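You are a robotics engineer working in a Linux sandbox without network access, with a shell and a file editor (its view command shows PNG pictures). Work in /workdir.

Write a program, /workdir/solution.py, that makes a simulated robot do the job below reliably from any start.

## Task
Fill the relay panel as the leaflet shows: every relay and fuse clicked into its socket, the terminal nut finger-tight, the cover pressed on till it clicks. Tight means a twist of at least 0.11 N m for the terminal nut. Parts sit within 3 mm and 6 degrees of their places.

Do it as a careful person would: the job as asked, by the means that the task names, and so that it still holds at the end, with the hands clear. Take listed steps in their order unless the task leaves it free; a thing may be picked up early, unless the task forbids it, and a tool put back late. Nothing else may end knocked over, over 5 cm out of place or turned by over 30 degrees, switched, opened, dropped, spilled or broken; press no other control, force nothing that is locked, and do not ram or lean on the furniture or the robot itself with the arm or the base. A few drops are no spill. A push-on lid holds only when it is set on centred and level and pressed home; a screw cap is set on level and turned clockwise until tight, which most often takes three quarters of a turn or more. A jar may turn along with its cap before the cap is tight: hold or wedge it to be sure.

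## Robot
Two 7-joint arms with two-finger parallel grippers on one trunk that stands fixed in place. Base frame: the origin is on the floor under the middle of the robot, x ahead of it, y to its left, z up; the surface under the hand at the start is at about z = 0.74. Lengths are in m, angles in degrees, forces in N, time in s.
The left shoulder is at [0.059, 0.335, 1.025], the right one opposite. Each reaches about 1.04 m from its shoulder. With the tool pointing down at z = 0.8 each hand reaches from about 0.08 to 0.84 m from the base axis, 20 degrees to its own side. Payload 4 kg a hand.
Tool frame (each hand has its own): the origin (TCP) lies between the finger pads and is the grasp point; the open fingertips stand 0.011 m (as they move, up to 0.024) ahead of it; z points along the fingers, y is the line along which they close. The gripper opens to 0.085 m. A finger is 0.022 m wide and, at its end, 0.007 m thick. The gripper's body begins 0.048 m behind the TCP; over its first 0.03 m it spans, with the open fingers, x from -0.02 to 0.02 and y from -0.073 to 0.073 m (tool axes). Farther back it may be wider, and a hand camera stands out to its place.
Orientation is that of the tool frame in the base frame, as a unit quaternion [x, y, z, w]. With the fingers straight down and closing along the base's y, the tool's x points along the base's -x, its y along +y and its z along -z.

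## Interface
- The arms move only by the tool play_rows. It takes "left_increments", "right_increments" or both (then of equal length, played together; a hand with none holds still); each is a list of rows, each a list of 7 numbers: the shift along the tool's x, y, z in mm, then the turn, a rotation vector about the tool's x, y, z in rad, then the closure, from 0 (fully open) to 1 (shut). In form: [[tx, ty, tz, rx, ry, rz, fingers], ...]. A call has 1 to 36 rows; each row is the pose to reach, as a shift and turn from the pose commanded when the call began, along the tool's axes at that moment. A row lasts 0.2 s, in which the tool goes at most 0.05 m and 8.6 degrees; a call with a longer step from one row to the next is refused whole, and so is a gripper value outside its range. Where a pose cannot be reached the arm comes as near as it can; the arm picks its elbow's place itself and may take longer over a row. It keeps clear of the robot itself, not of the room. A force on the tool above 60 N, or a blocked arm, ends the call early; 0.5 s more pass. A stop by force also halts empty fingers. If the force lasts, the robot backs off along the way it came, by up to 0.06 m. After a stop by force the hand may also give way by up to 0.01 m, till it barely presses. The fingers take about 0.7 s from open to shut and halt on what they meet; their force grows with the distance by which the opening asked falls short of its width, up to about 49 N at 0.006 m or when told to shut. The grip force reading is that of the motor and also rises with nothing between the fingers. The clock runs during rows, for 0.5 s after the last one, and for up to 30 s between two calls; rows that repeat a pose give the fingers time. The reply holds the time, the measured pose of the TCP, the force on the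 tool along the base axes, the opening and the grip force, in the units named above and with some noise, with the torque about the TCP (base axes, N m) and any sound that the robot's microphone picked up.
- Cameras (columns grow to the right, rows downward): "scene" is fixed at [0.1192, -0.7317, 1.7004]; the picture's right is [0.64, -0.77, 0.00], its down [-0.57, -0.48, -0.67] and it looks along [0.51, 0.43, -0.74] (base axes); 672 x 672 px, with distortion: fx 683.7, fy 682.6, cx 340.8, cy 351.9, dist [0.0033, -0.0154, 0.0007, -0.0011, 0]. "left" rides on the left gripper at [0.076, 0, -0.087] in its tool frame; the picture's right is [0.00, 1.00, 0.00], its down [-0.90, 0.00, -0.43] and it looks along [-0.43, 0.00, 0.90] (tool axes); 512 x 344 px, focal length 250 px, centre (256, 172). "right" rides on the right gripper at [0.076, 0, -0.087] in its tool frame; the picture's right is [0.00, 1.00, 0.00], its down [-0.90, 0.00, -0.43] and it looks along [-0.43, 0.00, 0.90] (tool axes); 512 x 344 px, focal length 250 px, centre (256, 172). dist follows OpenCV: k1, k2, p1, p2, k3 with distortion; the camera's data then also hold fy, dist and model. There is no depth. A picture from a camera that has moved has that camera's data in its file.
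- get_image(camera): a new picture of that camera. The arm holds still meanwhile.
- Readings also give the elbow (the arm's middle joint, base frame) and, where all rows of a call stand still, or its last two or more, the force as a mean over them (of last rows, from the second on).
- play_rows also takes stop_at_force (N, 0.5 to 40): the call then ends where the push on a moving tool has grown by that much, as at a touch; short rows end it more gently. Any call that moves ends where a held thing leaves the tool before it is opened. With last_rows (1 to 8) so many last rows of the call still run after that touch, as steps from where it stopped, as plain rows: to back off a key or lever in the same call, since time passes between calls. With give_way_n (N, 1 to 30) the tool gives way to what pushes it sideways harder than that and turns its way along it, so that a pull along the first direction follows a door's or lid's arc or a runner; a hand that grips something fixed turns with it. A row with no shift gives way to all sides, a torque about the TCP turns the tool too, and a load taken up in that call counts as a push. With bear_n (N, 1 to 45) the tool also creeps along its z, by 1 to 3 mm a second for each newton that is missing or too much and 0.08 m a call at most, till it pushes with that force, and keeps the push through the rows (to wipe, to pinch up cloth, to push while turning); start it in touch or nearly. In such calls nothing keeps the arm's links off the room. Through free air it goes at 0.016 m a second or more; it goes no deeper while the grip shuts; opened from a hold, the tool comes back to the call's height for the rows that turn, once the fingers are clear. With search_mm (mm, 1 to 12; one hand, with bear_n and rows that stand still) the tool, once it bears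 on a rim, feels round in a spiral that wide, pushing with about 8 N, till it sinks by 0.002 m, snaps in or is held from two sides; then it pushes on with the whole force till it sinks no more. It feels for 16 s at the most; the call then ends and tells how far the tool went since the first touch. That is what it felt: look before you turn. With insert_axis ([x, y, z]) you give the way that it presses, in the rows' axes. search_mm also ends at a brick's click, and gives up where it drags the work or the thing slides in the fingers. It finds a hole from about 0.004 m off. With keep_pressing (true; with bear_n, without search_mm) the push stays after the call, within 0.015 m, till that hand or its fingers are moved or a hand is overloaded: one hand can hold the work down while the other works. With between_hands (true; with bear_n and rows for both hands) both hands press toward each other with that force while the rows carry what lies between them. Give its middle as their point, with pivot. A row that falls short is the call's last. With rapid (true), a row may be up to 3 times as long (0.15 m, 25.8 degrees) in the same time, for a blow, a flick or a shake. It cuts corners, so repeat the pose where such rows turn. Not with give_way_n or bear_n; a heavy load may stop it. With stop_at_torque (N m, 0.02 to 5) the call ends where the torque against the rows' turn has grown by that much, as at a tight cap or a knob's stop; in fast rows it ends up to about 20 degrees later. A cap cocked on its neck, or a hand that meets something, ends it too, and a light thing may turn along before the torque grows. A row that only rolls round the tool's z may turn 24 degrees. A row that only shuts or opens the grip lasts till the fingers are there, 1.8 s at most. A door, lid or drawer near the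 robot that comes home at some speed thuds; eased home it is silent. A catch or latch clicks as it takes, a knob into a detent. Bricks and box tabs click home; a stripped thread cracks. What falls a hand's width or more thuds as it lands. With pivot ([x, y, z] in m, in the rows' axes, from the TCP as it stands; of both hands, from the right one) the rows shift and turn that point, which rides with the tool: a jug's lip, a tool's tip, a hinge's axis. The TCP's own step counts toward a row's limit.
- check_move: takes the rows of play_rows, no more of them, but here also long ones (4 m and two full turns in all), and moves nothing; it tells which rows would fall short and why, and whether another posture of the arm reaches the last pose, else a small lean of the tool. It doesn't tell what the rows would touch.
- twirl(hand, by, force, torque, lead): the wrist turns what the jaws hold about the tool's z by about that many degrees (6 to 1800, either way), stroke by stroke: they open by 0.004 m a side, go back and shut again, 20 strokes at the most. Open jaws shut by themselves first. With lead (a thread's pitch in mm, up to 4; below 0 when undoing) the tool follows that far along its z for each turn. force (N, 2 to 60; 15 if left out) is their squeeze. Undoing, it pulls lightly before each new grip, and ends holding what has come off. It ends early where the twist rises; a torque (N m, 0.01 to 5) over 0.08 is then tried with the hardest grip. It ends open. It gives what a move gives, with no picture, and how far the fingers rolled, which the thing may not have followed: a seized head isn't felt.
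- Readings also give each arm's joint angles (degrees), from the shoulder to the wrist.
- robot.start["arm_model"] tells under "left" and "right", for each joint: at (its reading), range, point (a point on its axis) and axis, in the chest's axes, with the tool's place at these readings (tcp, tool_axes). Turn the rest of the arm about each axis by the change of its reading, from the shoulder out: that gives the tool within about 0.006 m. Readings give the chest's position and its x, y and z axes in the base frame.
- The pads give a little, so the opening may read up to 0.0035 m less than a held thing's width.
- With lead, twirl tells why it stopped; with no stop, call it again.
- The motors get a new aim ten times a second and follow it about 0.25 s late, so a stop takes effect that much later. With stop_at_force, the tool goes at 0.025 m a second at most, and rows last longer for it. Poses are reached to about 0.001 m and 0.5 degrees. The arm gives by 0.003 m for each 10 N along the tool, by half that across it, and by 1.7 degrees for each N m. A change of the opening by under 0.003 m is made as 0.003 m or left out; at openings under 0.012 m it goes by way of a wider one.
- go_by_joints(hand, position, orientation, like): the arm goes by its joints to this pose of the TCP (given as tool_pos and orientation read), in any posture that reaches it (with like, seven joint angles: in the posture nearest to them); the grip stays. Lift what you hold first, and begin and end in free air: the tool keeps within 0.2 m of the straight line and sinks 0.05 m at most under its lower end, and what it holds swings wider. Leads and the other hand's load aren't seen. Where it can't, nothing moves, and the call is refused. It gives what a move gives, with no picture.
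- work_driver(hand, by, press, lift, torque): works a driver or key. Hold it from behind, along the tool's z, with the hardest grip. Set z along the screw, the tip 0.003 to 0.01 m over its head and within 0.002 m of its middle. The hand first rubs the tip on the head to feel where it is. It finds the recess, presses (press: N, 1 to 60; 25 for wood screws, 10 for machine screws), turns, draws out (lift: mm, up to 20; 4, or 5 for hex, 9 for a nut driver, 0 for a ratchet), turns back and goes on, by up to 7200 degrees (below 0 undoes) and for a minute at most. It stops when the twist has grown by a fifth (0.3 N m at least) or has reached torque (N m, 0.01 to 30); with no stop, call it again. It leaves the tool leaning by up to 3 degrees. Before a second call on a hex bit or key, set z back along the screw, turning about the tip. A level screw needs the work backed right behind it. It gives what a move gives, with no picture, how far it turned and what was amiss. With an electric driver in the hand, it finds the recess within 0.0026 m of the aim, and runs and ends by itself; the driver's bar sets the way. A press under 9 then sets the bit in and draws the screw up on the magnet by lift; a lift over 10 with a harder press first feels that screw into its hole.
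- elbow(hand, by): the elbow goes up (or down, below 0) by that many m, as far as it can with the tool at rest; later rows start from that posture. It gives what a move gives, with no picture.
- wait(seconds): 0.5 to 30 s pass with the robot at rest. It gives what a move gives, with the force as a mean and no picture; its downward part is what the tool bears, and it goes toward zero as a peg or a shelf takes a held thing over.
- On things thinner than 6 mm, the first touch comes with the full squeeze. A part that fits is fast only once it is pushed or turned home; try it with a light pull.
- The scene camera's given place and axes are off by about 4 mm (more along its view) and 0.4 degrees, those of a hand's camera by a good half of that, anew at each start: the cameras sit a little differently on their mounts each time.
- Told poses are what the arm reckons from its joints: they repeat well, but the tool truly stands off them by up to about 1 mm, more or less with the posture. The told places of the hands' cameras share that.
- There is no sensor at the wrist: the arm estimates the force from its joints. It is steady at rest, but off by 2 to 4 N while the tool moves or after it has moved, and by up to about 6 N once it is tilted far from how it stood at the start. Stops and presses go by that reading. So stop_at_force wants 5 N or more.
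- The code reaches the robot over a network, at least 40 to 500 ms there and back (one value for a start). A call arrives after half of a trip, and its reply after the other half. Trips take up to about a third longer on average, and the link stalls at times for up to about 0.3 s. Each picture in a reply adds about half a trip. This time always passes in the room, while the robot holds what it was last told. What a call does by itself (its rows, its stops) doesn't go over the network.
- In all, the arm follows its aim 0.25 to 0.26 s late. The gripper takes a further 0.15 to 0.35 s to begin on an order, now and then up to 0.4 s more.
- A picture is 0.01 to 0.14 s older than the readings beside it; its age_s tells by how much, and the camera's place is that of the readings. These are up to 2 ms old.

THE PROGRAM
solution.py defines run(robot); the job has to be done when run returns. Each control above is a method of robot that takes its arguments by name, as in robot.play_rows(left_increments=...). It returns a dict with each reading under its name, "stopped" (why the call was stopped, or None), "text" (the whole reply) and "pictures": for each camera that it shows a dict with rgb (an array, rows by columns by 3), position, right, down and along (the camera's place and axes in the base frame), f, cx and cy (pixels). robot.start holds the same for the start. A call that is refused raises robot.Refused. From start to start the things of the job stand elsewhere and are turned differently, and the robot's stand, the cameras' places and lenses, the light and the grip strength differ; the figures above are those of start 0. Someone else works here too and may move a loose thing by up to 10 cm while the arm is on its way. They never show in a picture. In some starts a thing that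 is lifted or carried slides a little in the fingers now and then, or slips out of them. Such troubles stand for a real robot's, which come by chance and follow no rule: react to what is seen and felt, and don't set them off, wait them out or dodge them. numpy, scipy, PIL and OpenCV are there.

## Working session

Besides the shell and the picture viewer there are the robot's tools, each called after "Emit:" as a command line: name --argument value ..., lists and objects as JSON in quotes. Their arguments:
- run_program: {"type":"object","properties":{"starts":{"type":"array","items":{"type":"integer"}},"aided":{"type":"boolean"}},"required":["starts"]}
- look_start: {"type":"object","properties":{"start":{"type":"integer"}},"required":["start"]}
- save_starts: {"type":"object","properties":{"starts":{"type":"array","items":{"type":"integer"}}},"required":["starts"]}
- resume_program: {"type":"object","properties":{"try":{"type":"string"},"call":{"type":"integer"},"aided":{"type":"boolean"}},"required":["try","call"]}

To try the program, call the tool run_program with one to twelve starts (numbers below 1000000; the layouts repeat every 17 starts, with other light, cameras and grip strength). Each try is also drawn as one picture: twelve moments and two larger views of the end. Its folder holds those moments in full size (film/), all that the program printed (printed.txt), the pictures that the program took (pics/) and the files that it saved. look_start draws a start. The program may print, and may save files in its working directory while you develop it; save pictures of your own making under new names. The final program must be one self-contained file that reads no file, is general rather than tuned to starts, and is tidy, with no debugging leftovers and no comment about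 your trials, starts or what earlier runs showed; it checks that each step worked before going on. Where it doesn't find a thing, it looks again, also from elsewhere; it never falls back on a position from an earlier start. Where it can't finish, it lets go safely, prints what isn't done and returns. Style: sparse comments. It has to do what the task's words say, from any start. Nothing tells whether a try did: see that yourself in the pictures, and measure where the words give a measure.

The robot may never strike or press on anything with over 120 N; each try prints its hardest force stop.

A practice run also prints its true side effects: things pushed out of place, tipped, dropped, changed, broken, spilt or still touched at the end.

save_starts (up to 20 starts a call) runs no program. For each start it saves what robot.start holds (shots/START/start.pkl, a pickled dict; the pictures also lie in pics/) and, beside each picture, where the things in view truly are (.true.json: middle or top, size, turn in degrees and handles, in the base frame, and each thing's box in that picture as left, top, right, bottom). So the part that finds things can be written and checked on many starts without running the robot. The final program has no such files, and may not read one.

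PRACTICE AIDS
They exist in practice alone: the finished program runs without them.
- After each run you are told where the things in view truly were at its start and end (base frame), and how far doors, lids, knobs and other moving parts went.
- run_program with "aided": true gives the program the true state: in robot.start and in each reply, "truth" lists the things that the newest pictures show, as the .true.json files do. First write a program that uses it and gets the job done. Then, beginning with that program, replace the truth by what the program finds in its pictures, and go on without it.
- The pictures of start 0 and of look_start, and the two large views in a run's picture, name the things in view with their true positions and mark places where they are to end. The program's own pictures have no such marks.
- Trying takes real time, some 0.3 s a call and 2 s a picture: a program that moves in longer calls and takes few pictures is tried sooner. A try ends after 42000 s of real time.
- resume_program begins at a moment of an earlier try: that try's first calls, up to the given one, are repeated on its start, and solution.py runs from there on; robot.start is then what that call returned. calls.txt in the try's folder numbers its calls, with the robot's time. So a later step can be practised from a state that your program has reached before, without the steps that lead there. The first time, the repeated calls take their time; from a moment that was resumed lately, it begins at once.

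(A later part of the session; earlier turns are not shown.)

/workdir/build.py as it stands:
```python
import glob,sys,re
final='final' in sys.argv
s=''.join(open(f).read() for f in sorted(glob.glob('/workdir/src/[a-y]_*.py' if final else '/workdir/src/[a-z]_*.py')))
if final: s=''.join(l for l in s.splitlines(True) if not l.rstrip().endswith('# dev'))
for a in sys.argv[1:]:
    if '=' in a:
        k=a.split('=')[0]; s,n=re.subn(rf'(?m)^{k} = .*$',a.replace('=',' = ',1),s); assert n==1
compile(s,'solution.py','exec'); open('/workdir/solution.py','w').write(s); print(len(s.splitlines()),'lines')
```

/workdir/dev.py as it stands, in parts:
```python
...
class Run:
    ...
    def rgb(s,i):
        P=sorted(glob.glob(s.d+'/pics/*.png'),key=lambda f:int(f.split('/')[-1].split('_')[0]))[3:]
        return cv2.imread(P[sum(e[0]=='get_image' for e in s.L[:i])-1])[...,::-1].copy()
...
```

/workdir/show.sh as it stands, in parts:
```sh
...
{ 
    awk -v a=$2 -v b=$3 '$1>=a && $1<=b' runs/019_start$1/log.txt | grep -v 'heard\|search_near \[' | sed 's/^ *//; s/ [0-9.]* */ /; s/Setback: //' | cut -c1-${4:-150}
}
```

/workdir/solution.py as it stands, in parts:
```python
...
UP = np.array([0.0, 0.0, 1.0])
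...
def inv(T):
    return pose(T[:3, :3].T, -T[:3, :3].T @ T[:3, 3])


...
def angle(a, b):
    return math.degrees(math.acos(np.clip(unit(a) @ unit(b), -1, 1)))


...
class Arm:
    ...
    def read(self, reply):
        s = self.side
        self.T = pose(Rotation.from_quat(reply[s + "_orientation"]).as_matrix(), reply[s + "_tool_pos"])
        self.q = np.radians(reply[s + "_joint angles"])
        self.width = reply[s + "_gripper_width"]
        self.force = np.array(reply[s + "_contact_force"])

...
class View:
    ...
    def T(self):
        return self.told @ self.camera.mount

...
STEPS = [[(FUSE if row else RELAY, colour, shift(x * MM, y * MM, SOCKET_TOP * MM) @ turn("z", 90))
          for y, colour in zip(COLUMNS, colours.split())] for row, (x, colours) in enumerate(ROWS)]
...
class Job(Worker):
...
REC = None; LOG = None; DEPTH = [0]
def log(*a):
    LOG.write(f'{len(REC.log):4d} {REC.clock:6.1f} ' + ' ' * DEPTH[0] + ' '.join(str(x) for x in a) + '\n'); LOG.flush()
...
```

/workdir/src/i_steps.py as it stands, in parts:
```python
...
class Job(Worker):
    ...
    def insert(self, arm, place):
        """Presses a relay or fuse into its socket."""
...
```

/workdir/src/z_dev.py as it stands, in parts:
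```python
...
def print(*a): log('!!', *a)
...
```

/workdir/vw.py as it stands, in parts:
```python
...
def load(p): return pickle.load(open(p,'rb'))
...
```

```bash
cd /workdir && cat src/z_dev.py | cut -c1-220; grep -n "STEPS" -A8 src/e_things.py | head -30
```

```text
# ======== development tracing
import pickle, time, traceback, builtins
LIMIT = None
DROP = 0
SPILL = 0
class Stop(BaseException): pass
class Recorder:
    def __init__(s, robot):
        s.r, s.start, s.Refused, s.log, s.truth, s.clock = robot, robot.start, robot.Refused, [], {}, 0.0
        s.last = None
    def __getattr__(s, name):
        def call(**kw):
            try: r = getattr(s.r, name)(**kw)
            except s.Refused as x:
                s.log.append((name, kw, str(x))); log('REFUSED', name, str(x)[:150]); raise
            k = dict(r); k['pictures'] = {c: {a: b for a, b in p.items() if a != 'rgb'} for c, p in (r.get('pictures') or {}).items()}
            s.log.append((name, kw, k)); s.clock = r.get('clock', s.clock)
            if name == 'twirl' and 'stopped' in r['text']: log('  .', r['text'].splitlines()[-3:])
            if name == 'get_image': s.last = r.get('truth')
            heard = [l for l in r['text'].splitlines() if l.startswith('heard') or 'leant' in l]
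            why = (r.get('stopped') or '')
            if (why and 'as much as was asked' not in why and 'it sank' not in why) or heard: log('  .', name, '' if 'it sank' in why else why[:110], *heard)
            return r
        return call
REC = None; LOG = None; DEPTH = [0]
def log(*a):
    LOG.write(f'{len(REC.log):4d} {REC.clock:6.1f} ' + ' ' * DEPTH[0] + ' '.join(str(x) for x in a) + '\n'); LOG.flush()
def print(*a): log('!!', *a)
def versus(part, T=None):
    T = part.T if T is None else T
    c = apply(T, [0, 0, {RELAY: .007, FUSE: .0055, NUT: .0095, COVER: .0385}[part.kind]])
    ts = [t for t in REC.last or [] if part.kind.name in t['name'] and (part.kind in (NUT, COVER) or part.colour in t['name'])]
    out = f'{part.name} at {np.round(c, 3)} q{part.quality:.2f} tilt{angle(T[:3, 2], UP):.0f}'
    if ts:
        t = min(ts, key=lambda t: np.linalg.norm(c - t['centre'])); out += f" err {np.round((c - t['centre']) * 1e3, 1)} t{t.get('tilt')}"
    return out
def traced(cls, name, before=None, after=None):
    f = getattr(cls, name)
    def g(self, *a, **k):
        if before: log(name, before(self, *a, **k))
        DEPTH[0] += 1
        try: r = f(self, *a, **k)
        finally: DEPTH[0] -= 1
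        if after and (text := after(self, r, *a, **k)): log(name, '->', text)
        return r
    setattr(cls, name, g)
def gtext(g, part): return g and f'{g.arm.side} {g.purpose} c{g.cost:.1f} w{g.width * 1e3:.0f} o{g.opening * 1e3:.0f} lean{angle((part.T @ g.F)[:3, 2], -UP):.0f}' + ('' if g.pull is None else f' pull{np.round(g.pull * 1e
CASES = []
def fields(p): return p.kind.name, p.colour, p.T.copy()
def trace():
    shoot, develop, measure, update = Rig.shoot, Worker.develop, Worker.measure_load, Bench.update
    def shoot2(s, arm):
        r = shoot(s, arm); r[0]['index'] = len(REC.log); return r
    def develop2(s, arm, shot):
        v = develop(s, arm, shot); v.index = shot[0]['index']; return v
    def measure2(s, arm, views, *a, **k):
        c = dict(tag='load', spread=a[0], views=[v.index for v in views], side=arm.side, before=fields(arm.load), span=arm.span); CASES.append(c)
        r = measure(s, arm, views, *a, **k); c['after'] = fields(arm.load); return r
    def update2(s, views, around):
        c = dict(tag='update', views=[v.index for v in views], around=around, before=[fields(p) for p in s.loose], fixtures=s.fixtures()); CASES.append(c)
        r = update(s, views, around); c['after'] = [fields(p) for p in s.loose]; return r
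    Rig.shoot, Worker.develop, Worker.measure_load, Bench.update = shoot2, develop2, measure2, update2
    Worker.note = lambda s, **k: log('note', *(f'{a}={np.round(b, 4)}' for a, b in k.items()))
    traced(Worker, 'survey', lambda s: '', lambda s, r: f'missing {[(k.name, c) for k, c in s.bench.missing().elements()]}')
    traced(Worker, 'search_near', lambda s, p: np.round(p, 3), lambda s, r, p: f'missing {[(k.name, c) for k, c in s.bench.missing().elements()]}')
    traced(Worker, 'measure_load', None, lambda s, r, arm, *a, **k: versus(arm.load, arm.T @ arm.load.T) + f' in hand {np.round(arm.load.at * 1e3, 1)} {angle(arm.load.T[:3, 2], -UP):.1f}')
    traced(Job, 'plan', None, lambda s, g, part, seat: f'{versus(part)} {gtext(g, part)}')
    traced(Job, 'pick', lambda s, p, g, seat: p.name)
    traced(Job, 'close_on', None, lambda s, r, arm, *a, **k: f'{arm.width * 1e3:.1f} F{arm.force}')
    for n in ('hand_over', 'lay_down', 'examine', 'insert', 'screw_on', 'press_on'): traced(Job, n, lambda s, arm, *a: arm.side)
    def lined(s, T, arm, place):
        CASES.append(dict(tag='hover', views=[max(i + 1 for i, e in enumerate(REC.log) if e[0] == 'get_image')], side=arm.side, before=fields(arm.load), span=arm.span, fixtures=s.bench.fixtures(), place=place))
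        s.T_seat = T; return f'correction {np.round((T[:3, 3] - arm.aim[:3, 3] + [0, 0, .05]) * 1e3, 1)}'
    traced(Job, 'line_up', None, lined)
    traced(Rig, 'feel', None, lambda s, r, arm, T, *a: r > .0012 and a[-1:] != (40,) and f'short {r * 1e3:.1f} {np.round((arm.T[:3, 3] - T[:3, 3]) * 1e3, 1)}')
    for n in ('wiggle_in', 'shove'): traced(Rig, n, None, lambda s, r, arm, *a, **k: f'off {np.round((arm.T[:3, 3] - JOB.T_seat[:3, 3]) * 1e3, 1)} F{arm.force}')
    traced(Job, 'fetch_cover', lambda s, seat: s.bench.cover and versus(s.bench.cover), lambda s, r, seat: s.bench.cover and versus(s.bench.cover))
    def fit0(s, kind, colour, *a):
        if LIMIT is not None and len(s.bench.seated) >= LIMIT: raise Stop()
        return f'==== {colour} {kind.name}'
    traced(Job, 'fit', fit0)
    fc = fit_cover
    def fit_cover2(views, start):
        r = fc(views, start); CASES.append(dict(tag='cover', views=[v.index for v in views], start=start, after=fields(r), fixtures=JOB.bench.fixtures())); return r
    globals()['fit_cover'] = fit_cover2
    press = Job.press_on; left = [DROP]
    def press2(s, arm, place):
        if not left[0]: return press(s, arm, place)
        left[0] -= 1; rng = np.random.default_rng(int(abs(s.rig.robot.start['right_tool_pos'][0]) * 1e4) + left[0] + len(REC.log))
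        T = shift(z=.065) @ seating(arm, inv(arm.load.T), arm.span, s.bench.panel @ place, s.bench.solids()); A = raised(arm.aim, T[2, 3])
        f = rng.uniform(.25, 1); v = untwist(inv(A) @ T); log('TEST DROP at', round(f, 2))
        s.go(arm, A @ twist(v * max(0, f - .15))); P = between(arm.aim, A @ twist(v * f), .02)
        s.rig.play(arm, P + P[-1:] * 2, [1.0] * max(0, len(P) - 2) + [closure_for(.019)] * min(len(P) + 2, 4)); s.rig.grip(arm, 0)
        raise Trouble('test drop left it in the fingers')
    Job.press_on = press2
    traced(Worker, 'search_panel', None, lambda s, r: any(s.bench.blends_in(p) for p in s.bench.loose) and [versus(p) for p in s.bench.loose if s.bench.blends_in(p)])
    line_up = Job.line_up; done = set(); rng = np.random.default_rng(int(abs(REC.start['right_tool_pos'][0]) * 1e4) + SPILL)
    chosen = {int(rng.choice([1, 3])), int(rng.choice([0, 2, 4])), *rng.choice(range(5, 16), SPILL, False).tolist()} if SPILL else ()
    def line_up2(s, arm, place):
        n = len(s.bench.seated)
        if n not in chosen or n in done or arm.load.kind is COVER: return line_up(s, arm, place)
        done.add(n); part = arm.load; b = s.bench
        for _ in range(30):
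            at = shift(*rng.uniform(-.025, .025, 2), .0) @ place @ turn('z', rng.uniform(-15, 15))
            T = seating(arm, inv(part.T), arm.span, b.panel @ shift(z=.045) @ at, b.solids())
            if T is not None: break
        log('TEST SPILL', part.name); s.go(arm, T); s.rig.play(arm, [arm.aim], [closure_for(arm.width + .004)]); s.rig.grip(arm, 0)
        raise Trouble('test spill left it in the fingers')
    Job.line_up = line_up2
JOB = None
def final_look():
    arm = JOB.rig.arms[1]; JOB.travel(arm, downward(JOB.bench.panel[:3, 3] + (-.08, 0, .33), 0)); JOB.look(arm)
    log('END', JOB.bench.panel[:2, 3].round(4), [(t['centre'], t['yaw'], t['tilt']) for t in REC.last or [] if 'cover' in t['name'] or 'nut' in t['name']])
def run(robot, path='log.txt'):
    global REC, LOG, JOB
    REC, LOG, t0 = Recorder(robot), open(path, 'w'), time.time()
    trace(); JOB = Job(REC)
    try: JOB.work(); final_look()
    except Stop: pass
    except Exception: log(traceback.format_exc()); builtins.print(traceback.format_exc()[-400:])
    finally:
        if path == 'log.txt': pickle.dump((robot.start, REC.log), open('record.pkl', 'wb'))
        pickle.dump(dict(cases=CASES, cams={a.side: a.camera and vars(a.camera) for a in JOB.rig.arms}, panel=JOB.bench.panel), open(path.replace('log.txt', 'cases.pkl'), 'wb'))
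    builtins.print(f'seated {len(JOB.bench.seated)} clock {REC.clock:.0f} real {time.time() - t0:.0f} cpu {time.process_time():.0f}')
101:STEPS = [[(FUSE if row else RELAY, colour, shift(x * MM, y * MM, SOCKET_TOP * MM) @ turn("z", 90))
102-          for y, colour in zip(COLUMNS, colours.split())] for row, (x, colours) in enumerate(ROWS)]
103:STEPS += [[(NUT, "red", shift(*np.multiply(STUD, MM), 44 * MM) @ turn("z", 112.5))],
104-          [(COVER, "black", shift(z=22 * MM) @ turn("z", 90))]]
105-ANY_WAY = Rotation.from_quat(np.random.default_rng(0).standard_normal((5000, 4))).as_matrix()
106-LYING = np.array([(turn("z", yaw) @ turn("x", 90))[:3, :3] for yaw in range(0, 360, 10)])
107-
108-
109-@dataclass(eq=False)
110-class Part:
111-    kind: Kind
```

```bash
cd /workdir && for s in 1 2 4 6 10 12 13 15; do grep -A8 'press_on' runs/019_start$s/log.txt | grep 'feel\|shove' | tail -2 | sed 's/^ *//' | cut -c1-80 | tr '\n' '|'; echo; done; cat runs/019_start16/printed.txt | tail -5 | cut -c1-200; ls runs/019_start16/pics | tail -4
```

```text
1250 2984.6   shove -> off [-0.1 -0.4 -2.9] F[-0.6 -4.   2.1]|
1151 2571.6   shove -> off [ 0.5  0.6 -2.1] F[-0.7  0.3  1.6]|
1415 3242.1   shove -> off [-0.1  0.6 -1.9] F[-0.3  0.3 -1.8]|
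1229 2844.7   shove -> off [ 1.1 -0.7 -1.7] F[0.2 0.  4.6]|
1189 2703.6   feel -> short 2.3 [ 0.5 -0.   2.3]|1190 2707.8   shove -> off [-0.3  1.6 -2.1] F[-2.   0.2 -0.5]|
1298 2979.7   feel -> short 2.3 [ 0.4 -0.4  2.3]|1299 2983.7   shove -> off [-0.3  1.5 -2. ] F[-3.1 -0.8  0.9]|
1195 2903.9   shove -> off [ 0.6 -1.5 -1.5] F[ 1.4 -3.1  2.6]|
1851 3782.5   feel -> short 3.5 [-0.2 -0.4  3.4]|1852 3787.4   shove -> off [-0.8  1.1 -2.1] F[-3.1  0.9 -0.1]|
seated 17 clock 3249 real 2628 cpu 77
996_right.json
996_right.png
998_right.json
998_right.png
```

```bash
cd /workdir && cp -r src src_bak6 && python build.py >/dev/null && cat >> solution.py <<'E'

del STEPS[:-1]
def probe(s, arm, T, within):
    rig = s.rig; z0 = T[:3, 3]; out = [f'pitch {angle(arm.T[:3, 2], -UP):.0f} {arm.side}']; d = 0
    down = (inv(arm.aim)[:3, :3] @ -UP)
    for k in range(16):
        step = 6 if k < 2 else 3; d += step
        r = REC.play_rows(**{arm.side + '_increments': [[*(down * step / 2).tolist(), 0, 0, 0, 1.0]] + [[*(down * step).tolist(), 0, 0, 0, 1.0]] * 3})
        F = np.array(r[arm.side + '_contact_force']); arm.read(r)
        out.append(f"d{d} F{np.round(F).astype(int)} {np.round((arm.T[:3, 3] - z0) * 1e3, 1)}" + (' SNAP' * r['text'].count('snap')))
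        if r['stopped'] or np.linalg.norm(F) > 51: break
    if not r['stopped']: r = REC.play_rows(**{arm.side + '_increments': [[*(-down * d * f).tolist(), 0, 0, 0, 1.0] for f in (.3, .6, .9, .9)]})
    arm.read(r); arm.aim = arm.T.copy()
    log('PROBE', '\n'.join(out), 'rest', np.round((arm.T[:3, 3] - z0) * 1e3, 1))
Job.press_home = probe
E
tail -3 solution.py | cut -c1-80
```

```text
    arm.read(r); arm.aim = arm.T.copy()
    log('PROBE', '\n'.join(out), 'rest', np.round((arm.T[:3, 3] - z0) * 1e3, 1))
Job.press_home = probe
```

Emit:
run_program --starts '[16,33,50,13,15,1]' --aided true

```text
start 16: the program ran to its end; ended at 211 s after 110 calls; force stops 0; side effects: none; picture: runs/020_start16/film.png
truly, at the start (base frame, m): grey panel relay middle [0.531, 0.098, 0.754], turned -173.0 degrees; black panel relay middle [0.618, 0.185, 0.767], turned 14.0 degrees; purple panel relay middle [0.404, 0.076, 0.754], turned 104.0 degrees; black panel relay middle [0.442, -0.067, 0.754], turned 179.0 degrees; grey panel relay middle [0.452, -0.011, 0.754], turned -75.0 degrees; green thirty amp fuse middle [0.563, -0.017, 0.747], turned -30.0 degrees; blue sixty amp fuse middle [0.485, -0.119, 0.744], turned -43.0 degrees; yellow twenty amp fuse middle [0.773, 0.179, 0.744], turned 96.0 degrees; red fifty amp fuse middle [0.744, 0.261, 0.752], turned -88.0 degrees; orange forty amp fuse middle [0.484, 0.154, 0.744], turned -81.0 degrees; red fifty amp fuse middle [0.376, 0.152, 0.744], turned 134.0 degrees; yellow twenty amp fuse middle [0.658, 0.071, 0.748], turned 158.0 degrees; orange forty amp fuse middle [0.805, 0.091, 0.744], turned -123.0 degrees; green thirty amp fuse middle [0.657, 0.043, 0.751], turned -95.0 degrees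; blue sixty amp fuse middle [0.401, 0.274, 0.744], turned 150.0 degrees; terminal nut middle [0.595, -0.29, 0.749], turned -49.0 degrees
truly, at the end (base frame, m): grey panel relay middle [0.531, 0.098, 0.754], turned -173.0 degrees; black panel relay middle [0.618, 0.185, 0.767], turned 14.0 degrees; purple panel relay middle [0.404, 0.076, 0.754], turned 104.0 degrees; black panel relay middle [0.442, -0.067, 0.754], turned 179.0 degrees; grey panel relay middle [0.452, -0.011, 0.754], turned -75.0 degrees; green thirty amp fuse middle [0.563, -0.017, 0.747], turned -30.0 degrees; blue sixty amp fuse middle [0.485, -0.119, 0.744], turned -43.0 degrees; yellow twenty amp fuse middle [0.773, 0.179, 0.744], turned 96.0 degrees; red fifty amp fuse middle [0.744, 0.261, 0.752], turned -88.0 degrees; orange forty amp fuse middle [0.484, 0.154, 0.744], turned -81.0 degrees; red fifty amp fuse middle [0.376, 0.152, 0.744], turned 134.0 degrees; yellow twenty amp fuse middle [0.658, 0.071, 0.748], turned 158.0 degrees; orange forty amp fuse middle [0.805, 0.091, 0.744], turned -123.0 degrees; green thirty amp fuse middle [0.657, 0.043, 0.751], turned -95.0 degrees; blue sixty amp fuse middle [0.401, 0.274, 0.744], turned 150.0 degrees; terminal nut middle [0.595, -0.29, 0.749], turned -49.0 degrees
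seated 1 clock 211 real 167 cpu 11

start 33: the program ran to its end; ended at 242 s after 110 calls; force stops 0; side effects: none; picture: runs/020_start33/film.png
truly, at the start (base frame, m): grey panel relay middle [0.531, 0.098, 0.754], turned -173.0 degrees; black panel relay middle [0.618, 0.185, 0.767], turned 14.0 degrees; purple panel relay middle [0.404, 0.076, 0.754], turned 104.0 degrees; black panel relay middle [0.442, -0.067, 0.754], turned 179.0 degrees; grey panel relay middle [0.452, -0.011, 0.754], turned -75.0 degrees; green thirty amp fuse middle [0.563, -0.017, 0.747], turned -30.0 degrees; blue sixty amp fuse middle [0.485, -0.119, 0.744], turned -43.0 degrees; yellow twenty amp fuse middle [0.773, 0.179, 0.744], turned 96.0 degrees; red fifty amp fuse middle [0.744, 0.262, 0.752], turned -88.0 degrees; orange forty amp fuse middle [0.484, 0.154, 0.744], turned -81.0 degrees; red fifty amp fuse middle [0.376, 0.152, 0.744], turned 134.0 degrees; yellow twenty amp fuse middle [0.658, 0.071, 0.748], turned 158.0 degrees; orange forty amp fuse middle [0.805, 0.091, 0.744], turned -123.0 degrees; green thirty amp fuse middle [0.657, 0.044, 0.751], turned -95.0 degrees; blue sixty amp fuse middle [0.4, 0.274, 0.744], turned 150.0 degrees; terminal nut middle [0.595, -0.29, 0.749], turned -49.0 degrees
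truly, at the end (base frame, m): grey panel relay middle [0.531, 0.098, 0.754], turned -173.0 degrees; black panel relay middle [0.618, 0.185, 0.767], turned 14.0 degrees; purple panel relay middle [0.404, 0.076, 0.754], turned 104.0 degrees; black panel relay middle [0.442, -0.067, 0.754], turned 179.0 degrees; grey panel relay middle [0.452, -0.011, 0.754], turned -75.0 degrees; green thirty amp fuse middle [0.563, -0.017, 0.747], turned -30.0 degrees; blue sixty amp fuse middle [0.485, -0.119, 0.744], turned -43.0 degrees; yellow twenty amp fuse middle [0.773, 0.179, 0.744], turned 96.0 degrees; orange forty amp fuse middle [0.484, 0.154, 0.744], turned -81.0 degrees; red fifty amp fuse middle [0.376, 0.152, 0.744], turned 134.0 degrees; yellow twenty amp fuse middle [0.658, 0.071, 0.748], turned 158.0 degrees; orange forty amp fuse middle [0.805, 0.091, 0.744], turned -123.0 degrees; green thirty amp fuse middle [0.657, 0.044, 0.751], turned -95.0 degrees; blue sixty amp fuse middle [0.4, 0.274, 0.744], turned 150.0 degrees; terminal nut middle [0.595, -0.29, 0.749], turned -49.0 degrees; relay panel cover middle [0.67, -0.11, 0.801], turned 90.0 degrees
seated 1 clock 242 real 189 cpu 12

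start 50: the program ran to its end; ended at 261 s after 109 calls; force stops 0; side effects: none; picture: runs/020_start50/film.png
truly, at the start (base frame, m): grey panel relay middle [0.531, 0.098, 0.754], turned -173.0 degrees; black panel relay middle [0.618, 0.185, 0.767], turned 14.0 degrees; purple panel relay middle [0.404, 0.076, 0.754], turned 104.0 degrees; black panel relay middle [0.442, -0.067, 0.754], turned 179.0 degrees; grey panel relay middle [0.452, -0.011, 0.754], turned -75.0 degrees; green thirty amp fuse middle [0.563, -0.017, 0.747], turned -30.0 degrees; blue sixty amp fuse middle [0.485, -0.119, 0.744], turned -43.0 degrees; yellow twenty amp fuse middle [0.773, 0.179, 0.744], turned 96.0 degrees; red fifty amp fuse middle [0.744, 0.261, 0.752], turned -88.0 degrees; orange forty amp fuse middle [0.484, 0.154, 0.744], turned -81.0 degrees; red fifty amp fuse middle [0.376, 0.152, 0.744], turned 134.0 degrees; yellow twenty amp fuse middle [0.658, 0.071, 0.748], turned 158.0 degrees; orange forty amp fuse middle [0.805, 0.091, 0.744], turned -123.0 degrees; green thirty amp fuse middle [0.657, 0.043, 0.751], turned -95.0 degrees; blue sixty amp fuse middle [0.401, 0.274, 0.744], turned 150.0 degrees; terminal nut middle [0.595, -0.29, 0.749], turned -49.0 degrees
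truly, at the end (base frame, m): grey panel relay middle [0.531, 0.098, 0.754], turned -173.0 degrees; black panel relay middle [0.618, 0.185, 0.767], turned 14.0 degrees; purple panel relay middle [0.404, 0.076, 0.754], turned 104.0 degrees; black panel relay middle [0.442, -0.067, 0.754], turned 179.0 degrees; grey panel relay middle [0.452, -0.011, 0.754], turned -75.0 degrees; green thirty amp fuse middle [0.563, -0.017, 0.747], turned -30.0 degrees; blue sixty amp fuse middle [0.485, -0.119, 0.744], turned -43.0 degrees; yellow twenty amp fuse middle [0.773, 0.179, 0.744], turned 96.0 degrees; red fifty amp fuse middle [0.744, 0.261, 0.752], turned -88.0 degrees; orange forty amp fuse middle [0.484, 0.154, 0.744], turned -81.0 degrees; red fifty amp fuse middle [0.376, 0.152, 0.744], turned 134.0 degrees; yellow twenty amp fuse middle [0.658, 0.071, 0.748], turned 158.0 degrees; orange forty amp fuse middle [0.805, 0.091, 0.744], turned -123.0 degrees; green thirty amp fuse middle [0.657, 0.043, 0.751], turned -95.0 degrees; blue sixty amp fuse middle [0.401, 0.274, 0.744], turned 150.0 degrees; terminal nut middle [0.595, -0.29, 0.749], turned -49.0 degrees
seated 1 clock 260 real 204 cpu 12

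start 13: the program ran to its end; ended at 225 s after 94 calls; force stops 0; side effects: none; picture: runs/020_start13/film.png
truly, at the start (base frame, m): grey panel relay middle [0.667, 0.274, 0.762], turned -127.0 degrees; black panel relay middle [0.499, -0.016, 0.754], turned 6.0 degrees; purple panel relay middle [0.67, 0.388, 0.754], turned -180.0 degrees; black panel relay middle [0.558, 0.109, 0.758], turned -173.0 degrees; grey panel relay middle [0.462, 0.037, 0.754], turned -101.0 degrees; green thirty amp fuse middle [0.521, -0.19, 0.744], turned -89.0 degrees; blue sixty amp fuse middle [0.538, 0.372, 0.744], turned 164.0 degrees; yellow twenty amp fuse middle [0.384, 0.117, 0.744], turned 84.0 degrees; red fifty amp fuse middle [0.87, 0.227, 0.744], turned 57.0 degrees; orange forty amp fuse middle [0.482, 0.134, 0.744], turned 127.0 degrees; red fifty amp fuse middle [0.763, 0.164, 0.744], turned 90.0 degrees; yellow twenty amp fuse middle [0.553, 0.05, 0.744], turned -129.0 degrees; orange forty amp fuse middle [0.774, 0.087, 0.744], turned -107.0 degrees; green thirty amp fuse middle [0.55, 0.254, 0.744], turned -42.0 degrees; blue sixty amp fuse middle [0.699, 0.22, 0.761], turned 0.0 degrees; terminal nut middle [0.44, -0.159, 0.749], turned 135.0 degrees
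truly, at the end (base frame, m): grey panel relay middle [0.667, 0.274, 0.762], turned -127.0 degrees; black panel relay middle [0.499, -0.016, 0.754], turned 6.0 degrees; purple panel relay middle [0.67, 0.388, 0.754], turned -180.0 degrees; black panel relay middle [0.558, 0.109, 0.758], turned -173.0 degrees; grey panel relay middle [0.462, 0.037, 0.754], turned -101.0 degrees; green thirty amp fuse middle [0.521, -0.19, 0.744], turned -89.0 degrees; blue sixty amp fuse middle [0.538, 0.372, 0.744], turned 164.0 degrees; yellow twenty amp fuse middle [0.384, 0.117, 0.744], turned 84.0 degrees; red fifty amp fuse middle [0.87, 0.227, 0.744], turned 57.0 degrees; orange forty amp fuse middle [0.482, 0.134, 0.744], turned 127.0 degrees; red fifty amp fuse middle [0.763, 0.164, 0.744], turned 90.0 degrees; yellow twenty amp fuse middle [0.553, 0.05, 0.744], turned -129.0 degrees; orange forty amp fuse middle [0.774, 0.087, 0.744], turned -107.0 degrees; green thirty amp fuse middle [0.55, 0.254, 0.744], turned -42.0 degrees; blue sixty amp fuse middle [0.699, 0.22, 0.761], turned 0.0 degrees; terminal nut middle [0.44, -0.159, 0.749], turned 135.0 degrees
seated 1 clock 224 real 176 cpu 12

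start 15: the program ran to its end; ended at 204 s after 98 calls; force stops 0; side effects: none; picture: runs/020_start15/film.png
truly, at the start (base frame, m): grey panel relay middle [0.477, 0.394, 0.754], turned -23.0 degrees; black panel relay middle [0.695, 0.481, 0.754], turned -161.0 degrees; purple panel relay middle [0.498, 0.048, 0.754], turned 32.0 degrees; black panel relay middle [0.761, 0.248, 0.758], turned -18.0 degrees; grey panel relay middle [0.493, 0.3, 0.754], turned 174.0 degrees; green thirty amp fuse middle [0.556, 0.267, 0.747], turned 39.0 degrees; blue sixty amp fuse middle [0.437, 0.155, 0.744], turned 111.0 degrees; yellow twenty amp fuse middle [0.818, 0.413, 0.744], turned 57.0 degrees; red fifty amp fuse middle [0.672, 0.359, 0.752], turned -8.0 degrees; orange forty amp fuse middle [0.586, 0.36, 0.765], turned -112.0 degrees; red fifty amp fuse middle [0.562, -0.109, 0.744], turned -102.0 degrees; yellow twenty amp fuse middle [0.697, 0.156, 0.748], turned -67.0 degrees; orange forty amp fuse middle [0.748, 0.147, 0.752], turned 7.0 degrees; green thirty amp fuse middle [0.761, 0.171, 0.744], turned -21.0 degrees; blue sixty amp fuse middle [0.571, 0.176, 0.75], turned -43.0 degrees; terminal nut middle [0.718, -0.286, 0.749], turned -158.0 degrees
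truly, at the end (base frame, m): grey panel relay middle [0.477, 0.394, 0.754], turned -23.0 degrees; black panel relay middle [0.695, 0.481, 0.754], turned -161.0 degrees; purple panel relay middle [0.498, 0.048, 0.754], turned 32.0 degrees; black panel relay middle [0.761, 0.248, 0.758], turned -18.0 degrees; grey panel relay middle [0.493, 0.3, 0.754], turned 174.0 degrees; green thirty amp fuse middle [0.556, 0.267, 0.747], turned 39.0 degrees; blue sixty amp fuse middle [0.437, 0.155, 0.744], turned 111.0 degrees; yellow twenty amp fuse middle [0.818, 0.413, 0.744], turned 57.0 degrees; red fifty amp fuse middle [0.672, 0.359, 0.752], turned -8.0 degrees; orange forty amp fuse middle [0.586, 0.36, 0.765], turned -112.0 degrees; red fifty amp fuse middle [0.562, -0.109, 0.744], turned -102.0 degrees; yellow twenty amp fuse middle [0.697, 0.156, 0.748], turned -67.0 degrees; orange forty amp fuse middle [0.748, 0.147, 0.752], turned 7.0 degrees; green thirty amp fuse middle [0.761, 0.171, 0.744], turned -21.0 degrees; blue sixty amp fuse middle [0.571, 0.176, 0.75], turned -43.0 degrees; terminal nut middle [0.718, -0.286, 0.749], turned -158.0 degrees
seated 1 clock 203 real 162 cpu 12

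start 1: the program ran to its end; ended at 220 s after 96 calls; force stops 0; side effects: none; picture: runs/020_start1/film.png
truly, at the start (base frame, m): grey panel relay middle [0.759, 0.406, 0.754], turned -154.0 degrees; black panel relay middle [0.676, 0.57, 0.754], turned -76.0 degrees; purple panel relay middle [0.747, 0.531, 0.754], turned 173.0 degrees; black panel relay middle [0.431, 0.477, 0.754], turned 156.0 degrees; grey panel relay middle [0.721, 0.063, 0.756], turned -97.0 degrees; green thirty amp fuse middle [0.423, 0.066, 0.744], turned 111.0 degrees; blue sixty amp fuse middle [0.578, 0.216, 0.749], turned -48.0 degrees; yellow twenty amp fuse middle [0.503, 0.301, 0.744], turned -66.0 degrees; red fifty amp fuse middle [0.415, 0.197, 0.744], turned -134.0 degrees; orange forty amp fuse middle [0.662, 0.504, 0.744], turned 116.0 degrees; red fifty amp fuse middle [0.383, 0.379, 0.744], turned 72.0 degrees; yellow twenty amp fuse middle [0.73, 0.204, 0.744], turned 104.0 degrees; orange forty amp fuse middle [0.397, 0.137, 0.744], turned 131.0 degrees; green thirty amp fuse middle [0.573, 0.268, 0.765], turned -31.0 degrees; blue sixty amp fuse middle [0.729, 0.15, 0.744], turned 39.0 degrees; terminal nut middle [0.462, -0.128, 0.749], turned -159.0 degrees
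truly, at the end (base frame, m): black panel relay middle [0.431, 0.477, 0.754], turned 156.0 degrees; grey panel relay middle [0.721, 0.063, 0.756], turned -97.0 degrees; green thirty amp fuse middle [0.423, 0.066, 0.744], turned 111.0 degrees; blue sixty amp fuse middle [0.578, 0.216, 0.749], turned -48.0 degrees; yellow twenty amp fuse middle [0.503, 0.301, 0.744], turned -66.0 degrees; red fifty amp fuse middle [0.415, 0.197, 0.744], turned -134.0 degrees; orange forty amp fuse middle [0.662, 0.504, 0.744], turned 116.0 degrees; red fifty amp fuse middle [0.383, 0.379, 0.744], turned 72.0 degrees; yellow twenty amp fuse middle [0.73, 0.204, 0.744], turned 104.0 degrees; orange forty amp fuse middle [0.397, 0.137, 0.744], turned 131.0 degrees; green thirty amp fuse middle [0.573, 0.268, 0.765], turned -31.0 degrees; blue sixty amp fuse middle [0.729, 0.15, 0.744], turned 39.0 degrees; terminal nut middle [0.462, -0.128, 0.749], turned -159.0 degrees; relay panel cover middle [0.62, 0.04, 0.801], turned 90.0 degrees; relay panel leaflet middle [0.9, 0.02, 0.873], turned -90.0 degrees; fuse and relay holder middle [0.61, 0.35, 0.75], turned -90.0 degrees
seated 1 clock 220 real 175 cpu 12
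```

```bash
cd /workdir && for s in 16 33 50 13 15 1; do echo "== $s"; sed -n '/PROBE/,/rest/p' runs/020_start$s/log.txt | sed 's/^.*PROBE//' | tr -s ' ' | awk 'NR==1||NR%2==1||/SNAP|rest/' | tr '\n' '|'; echo; done
```

```text
== 16
 pitch 6 right|d12 F[-2 -1 11] [ 1.4 -0.2 -1.8]|d18 F[-5 -3 17] [ 1.1 -0.6 -2.9] SNAP|d24 F[-7 -4 26] [ 1.1 -0.6 -3. ]|d30 F[-11 -6 34] [ 1.1 -0.6 -3. ]|d36 F[-14 -7 42] [ 1.1 -0.6 -3. ]|d42 F[-17 -9 50] [ 1. -0.5 -3.1] rest [ 1.1 -0.5 -3.1]|
== 33
 pitch 12 right|d12 F[-4 -3 12] [-0.1 -0.3 -1.8]|d18 F[-6 -4 18] [ 0.1 -0.3 -2. ]|d21 F[-9 -6 23] [-0.4 -1.1 -2.9] SNAP|d24 F[-11 -7 28] [-0.4 -1.1 -3. ]|d30 F[-14 -8 34] [-0.5 -1.1 -3. ]|d36 F[-17 -9 43] [-0.5 -1.1 -3.1]|d42 F[-19 -10 50] [-0.5 -1. -3.3] rest [-0.4 -1. -3.4]|
== 50
 pitch 18 right|d12 F[-6 -5 12] [-0.4 -0.1 -1.1]|d18 F[-8 -5 20] [-0.4 -0.1 -1.4]|d24 F[-9 -6 27] [-0.2 -0.1 -1.5]|d27 F[-12 -6 31] [-0.8 -0.3 -2.5] SNAP|d30 F[-14 -7 36] [-0.8 -0.3 -2.5]|d36 F[-17 -8 44] [-0.8 -0.3 -2.6]|d39 F[-18 -9 48] [-0.8 -0.3 -2.6] rest [-0.8 -0.3 -2.7]|
== 13
 pitch 1 right|d12 F[-5 -1 18] [ 0.9 -1.3 -0.8]|d18 F[-4 -4 22] [ 0.9 -1.2 -1. ]|d24 F[-10 -7 32] [ 0.6 -1.9 -2. ] SNAP|d30 F[-13 -8 40] [ 0.6 -1.9 -2. ]|d36 F[-15 -9 46] [ 0.6 -1.9 -2. ]|d39 F[-16 -9 49] [ 0.4 -1.2 -4.5] rest [ 0.4 -1.2 -4.5]|
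== 15
 pitch 0 right|d12 F[-5 0 12] [-0.2 0.9 -1.1]|d18 F[-7 -2 19] [-0.1 1.1 -1.2]|d24 F[-12 -5 27] [-0.7 0.9 -2.3] SNAP|d30 F[-13 -6 34] [-0.7 0.8 -2.3]|d36 F[-16 -8 41] [-0.7 0.8 -2.4]|d42 F[-19 -10 49] [-0.7 0.7 -2.5] rest [-0.7 0.7 -2.5]|
== 1
 pitch 0 right|d12 F[-2 -4 8] [ 0.2 0.2 -1.1]|d18 F[-4 -6 16] [ 0.4 0.2 -1.2]|d21 F[-7 -9 21] [-0.2 -0.3 -2.3] SNAP|d24 F[ -8 -10 24] [-0.2 -0.4 -2.3]|d30 F[-12 -13 31] [-0.2 -0.4 -2.4]|d36 F[-15 -15 40] [-0.2 -0.4 -2.5]|d42 F[-17 -17 47] [-0.2 -0.4 -2.5] rest [-0.2 -0.4 -2.6]|
```

```bash
cd /workdir && cat > t.py <<'E'
from dev import *
R=Run('019_start16')
seen={}
for i,(name,kw,r) in enumerate(R.L):
    if name=='get_image' and i>1380:
        for t in r['truth'] or []:
            if abs(t['centre'][0]-.67)<.07 and abs(t['centre'][1]+.11)<.14:
                seen.setdefault((t['name'][:6]+t['name'][-5:],round(t['centre'][0],2),round(t['centre'][1]/.02)*.02),[]).append((i+1,tuple(t['centre']),t.get('yaw'),t.get('tilt')))
for k,v in sorted(seen.items(),key=lambda kv:kv[0][1:]):
    u=[v[0]]+[b for a,b in zip(v,v[1:]) if a[1:]!=b[1:]]
    print(k[0],u[:6], 'last',v[-1][0])
ims=[R.rgb(i) for i in (1456,1463,1470,1576,1587)]
j=[i+1 for i,e in enumerate(R.L) if e[0]=='get_image' and 1380<i<1440]
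print(j)
ims.insert(0,R.rgb(j[-1]))
cv2.imwrite('o.png',np.vstack([np.hstack(ims[:3]),np.hstack(ims[3:])])[...,::-1])
E
OMP_NUM_THREADS=1 python t.py
```

```text
orange fuse [(1428, (0.623, -0.187, 0.789), 90.0, 2)] last 1587
red fi fuse [(1428, (0.623, -0.142, 0.788), 90.0, 0)] last 1587
yellow fuse [(1428, (0.623, -0.096, 0.788), 90.0, 0)] last 1587
blue s fuse [(1428, (0.623, -0.05, 0.788), -90.0, 0)] last 1587
green  fuse [(1428, (0.623, -0.004, 0.788), 90.0, 0)] last 1587
terminl nut [(1428, (0.642, -0.222, 0.794), -91.0, 0)] last 1587
blue s fuse [(1428, (0.662, -0.188, 0.788), 90.0, 1)] last 1587
green  fuse [(1428, (0.662, -0.141, 0.788), -90.0, 1)] last 1587
orange fuse [(1428, (0.662, -0.096, 0.788), 90.0, 0)] last 1587
yellow fuse [(1428, (0.662, -0.049, 0.788), 90.0, 0)] last 1587
red fi fuse [(1428, (0.662, -0.004, 0.788), 90.0, 0)] last 1587
grey prelay [(1428, (0.716, -0.188, 0.79), 90.0, 0)] last 1587
black relay [(1428, (0.716, -0.143, 0.792), 90.0, 6), (1507, (0.716, -0.143, 0.792), 90.0, 5), (1587, (0.716, -0.142, 0.791), 90.0, 0)] last 1587
purplerelay [(1428, (0.717, -0.096, 0.792), 90.0, 4), (1507, (0.717, -0.096, 0.792), 90.0, 3), (1587, (0.716, -0.096, 0.791), 90.0, 0)] last 1587
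black relay [(1428, (0.716, -0.049, 0.79), 90.0, 0)] last 1587
grey prelay [(1428, (0.716, -0.004, 0.791), 90.0, 1)] last 1587
[1428, 1430, 1432]
```

View /workdir/o.png

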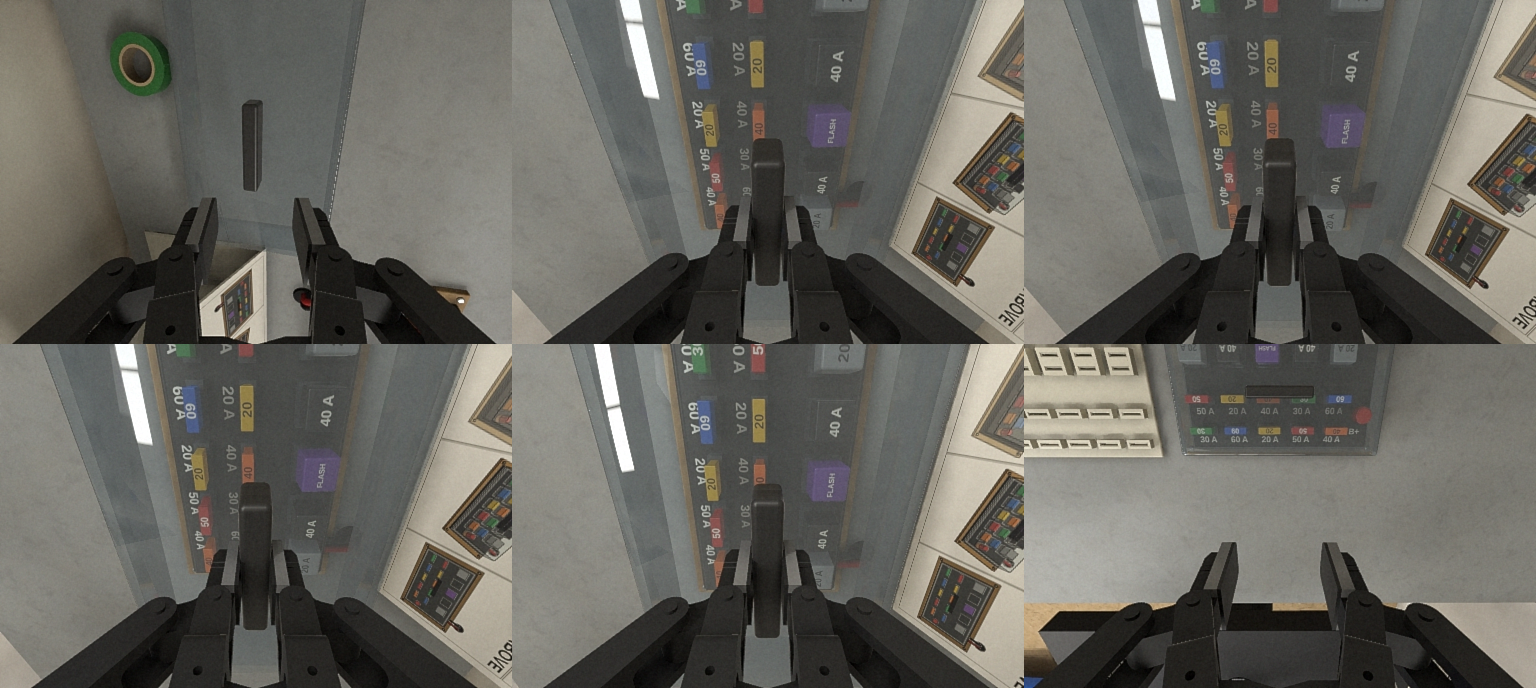

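```bash
cd /workdir && grep -n '==== .* relay' runs/019_start16/log.txt | cut -c1-70; grep -A9 ' insert ' runs/019_start16/log.txt | grep 'insert\|wiggle\|shove\|feel\|heard\|!!' | head -50 | sed 's/^ *//; s/ [0-9.]* */ /' | cut -c1-170
echo; echo "accepted without snap, by run:"; cat > t.py <<'E'
from dev import *
import os
for d in sorted(glob.glob('runs/01[789]_start*')):
    if not os.path.exists(d+'/record.pkl'): continue
    _,L=load(d+'/record.pkl'); out=[]
    for i,(n,kw,r) in enumerate(L[:-1]):
        if n=='play_rows' and kw.get('stop_at_force')==8 and i and L[i-1][1].get('stop_at_force')==40 and L[i+1][1].get('stop_at_force')==40:
            out.append((i+1,'snap' in L[i+1][2]['text']))
    if out: print(d[5:],out)
E
OMP_NUM_THREADS=1 python t.py
```

```text
3:  59  121.1 fit ==== grey relay
44: 171  333.5 fit ==== black relay
71: 252  484.8 fit ==== purple relay
89: 297  588.7 fit ==== black relay
103: 323  639.6 fit ==== grey relay
113 221.3  insert right
117 234.2  !! Setback: the grey relay slipped out of the right hand.
118 238.7  !! Setback: a pose is out of the left arm's reach.
161 309.0  insert right
167 323.8   feel -> short 9.9 [ 1.6 -0.2  9.7]
168 330.4      . play_rows  heard: snap
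168 330.4   wiggle_in -> off [ 3.   1.3 -0.6] F[-3.  -2.1  0.2]
203 389.7  insert right
207 402.1  !! Setback: the black relay slipped out of the right hand.
243 470.1  insert right
248 476.7   feel -> short 9.0 [0.5 0.2 9. ]
249 481.0      . play_rows  heard: snap
249 481.0   wiggle_in -> off [ 1.7 -0.6  0.5] F[-5.5 -1.6  2.2]
282 537.7  insert right
290 555.2   feel -> short 8.6 [1.6 0.3 8.5]
291 572.4   wiggle_in -> off [3.  0.8 4.2] F[-12.6  -3.5  10. ]
292 578.2   shove -> off [ 9.   1.6 -8.2] F[-2.8  0.4  2.3]
293 580.2   feel -> short 12.0 [  0.   0. -12.]
294 584.7   shove -> off [ 9.   1.4 -8.2] F[-5.7 -0.5 -1.5]
310 605.4  insert right
316 620.2   feel -> short 8.5 [0.5 0.2 8.5]
317 625.2   wiggle_in -> off [ 0.7 -3.7 -0.7] F[-3.  -1.4  1.5]
318 629.3   shove -> off [ 0.7 -3.6 -0.8] F[-3.3 -1.   1.7]
319 631.4   feel -> short 12.0 [  0.1   0.1 -12. ]
320 635.4   shove -> off [ 0.9 -3.4 -0.9] F[-4.4 -1.5 -0.8]
354 701.2  insert right
362 721.0   feel -> short 11.5 [ 0.6  0.  11.5]
363 726.0      . play_rows  heard: snap
363 726.0   wiggle_in -> off [ 1.5  0.3 -0.1] F[-3.3 -0.8  1.7]
419 815.0  insert right
425 828.8   feel -> short 7.8 [0.8 0.4 7.7]
426 833.8      . play_rows  heard: snap
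426 833.8   wiggle_in -> off [ 1.6  0.4 -0.8] F[-3.5 -0.6  1.7]
465 902.4  insert right
471 917.0   feel -> short 7.0 [0.7 0.4 7. ]
472 934.2   wiggle_in -> off [ 1.1 -0.3  2.9] F[-4.4 -3.8  9.8]
473 939.3       . play_rows stopped in row 22 (right hand): the force on the tool changed by as much as was asked; the commanded pose now  heard: snap
473 939.3   shove -> off [ 1.6  1.5 -5.4] F[-1.5  0.5  0.6]
506 990.6  insert right
512 feel -> short 5.2 [0.7 0.  5.1]
513 . play_rows  heard: snap
513 wiggle_in -> off [ 1.6  0.5 -1.5] F[-2.6 -1.4  0.7]
566 insert right
572 !! Setback: the green fuse slipped out of the right hand.
671 insert right
679 feel -> short 5.1 [0.9 0.4 5. ]
680 . play_rows  heard: snap
680 wiggle_in -> off [ 2.4  1.1 -1.1] F[-5.   0.6  2. ]
714 insert right
722 feel -> short 7.1 [ 0.8 -0.2  7. ]

accepted without snap, by run:
017_start7 [(86, False)]
019_start16 [(293, False), (319, False), (1581, True)]
```

```bash
cd /workdir && cat src/b_arm.py | sed -n 1,94p; grep -n -B12 -A4 '^ *86 ' runs/017_start7/log.txt | grep 'insert\|wiggle\|shove\|feel\|heard\|!!' | sed 's/^[0-9]*. *//; s/ [0-9.]* */ /' | cut -c1-150
```

```text
# ---------------------------------------------------------------- arms

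class Trouble(Exception):
    """A step did not work; the caller may try again."""


class Refusal(Trouble):
    """The robot would not make a move, or not all of it, though it met nothing."""


class Stuck(Trouble):
    """Nothing more can be done about a part for now."""


class Arm:
    def __init__(self, start, side):
        model = start["arm_model"][side]
        chest = pose(np.array(start["chest axes"], float).T, start["chest position"])
        self.side = side
        self.sign = 1 if side == "left" else -1
        self.zero = np.radians(model["at"])
        self.limits = np.radians(model["range"]) + np.radians([4, -4])
        self.limits[3, 0] = math.radians(16)
        self.points = apply(chest, model["point"])
        self.axes = unit(np.array(model["axis"]) @ chest[:3, :3].T)
        self.tool = chest @ pose(Rotation.from_matrix(np.array(model["tool_axes"]).T).as_matrix(), model["tcp"])
        self.skew = np.array([np.cross(np.eye(3), w) for w in self.axes])
        self.shoulder = self.points[1]
        self.read(start)
        self.aim = self.T.copy()
        self.closure = 0.0
        self.load = None
        self.span = 0.0
        self.camera = None

    def read(self, reply):
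        s = self.side
        self.T = pose(Rotation.from_quat(reply[s + "_orientation"]).as_matrix(), reply[s + "_tool_pos"])
        self.q = np.radians(reply[s + "_joint angles"])
        self.width = reply[s + "_gripper_width"]
        self.force = np.array(reply[s + "_contact_force"])

    def forward(self, q):
        """Tool pose, and the joints' places and axes."""
        d = (q - self.zero)[:, None, None]
        steps = np.eye(3) + np.sin(d) * self.skew + (1 - np.cos(d)) * (self.skew @ self.skew)
        R, t = np.eye(3), np.zeros(3)
        places, directions = np.empty((7, 3)), np.empty((7, 3))
        for i in range(7):
            places[i], directions[i] = R @ self.points[i] + t, R @ self.axes[i]
            R = R @ steps[i]
            t = places[i] - R @ self.points[i]
        return pose(R, t) @ self.tool, places, directions

    def in_range(self, T):
        wrist = T[:3, 3] - WRIST * T[:3, 2]
        own, other = np.linalg.norm(wrist - self.shoulder * [(1, 1, 1), (1, -1, 1)], axis=1)
        return 0.3 < own < 0.728 and other > 0.33 and own + other > 0.74

    def solve(self, T, seed=None):
        """Joint angles for a tool pose, elbow up or else nearest to the seed; None if out of reach."""
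        if not self.in_range(T):
            return None
        if seed is not None:
            return self.descend(T, seed, None)
        swing = -self.sign * bearing(T[:3, 3] - WRIST * T[:3, 2] - self.shoulder)
        for elbow in (-30, 0, -60):
            rest = np.radians([swing - 0.42 * elbow, 40, elbow, 85, 10, 60, 0])
            D = inv(self.forward(rest)[0]) @ T
            roll = math.atan2(D[1, 0] - D[0, 1], D[0, 0] + D[1, 1])
            rest[6] = roll * np.sign(self.axes[6] @ self.tool[:3, 2])
            q = self.descend(T, rest, rest[2])
            if q is not None:
                return q
        return None

    def descend(self, T, q, elbow):
        q = np.array(q, float)
        for i in range(30):
            F, places, directions = self.forward(q)
            error = np.r_[T[:3, 3] - F[:3, 3], 0.3 * cv2.Rodrigues(T[:3, :3] @ F[:3, :3].T)[0].ravel()]
            if np.linalg.norm(error) < 2e-4:
                if elbow is not None:
                    q[6] = (q[6] + np.pi) % (2 * np.pi) - np.pi
                return q if ((q > self.limits[:, 0]) & (q < self.limits[:, 1])).all() else None
            J = np.vstack([np.cross(directions, F[:3, 3] - places).T, 0.3 * directions.T])
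            if elbow is not None:
                J, error = np.vstack([J, 0.1 * np.eye(7)[2]]), np.r_[error, 0.1 * (elbow - q[2])]
            step = J.T @ np.linalg.solve(J @ J.T + 1e-5 * np.eye(len(J)), error)
            q += step * min(1.0, 0.5 / max(1e-9, np.abs(step).max()))
            q[3] = max(q[3], 0.15)
        return None
77 139.9  insert right
83 154.2   feel -> short 8.6 [1.1 0.2 8.5]
84 171.4   wiggle_in -> off [1.3 0.9 5. ] F[-5.6 -5.4 10.2]
85 177.1   shove -> off [  6.1   1.1 -10.2] F[-2.7  0.4  5.5]
86 179.1   feel -> short 12.0 [  0.   0. -12.]
87 182.9   shove -> off [  6.2   1.1 -10.3] F[-6.2 -0.9  2.5]
```

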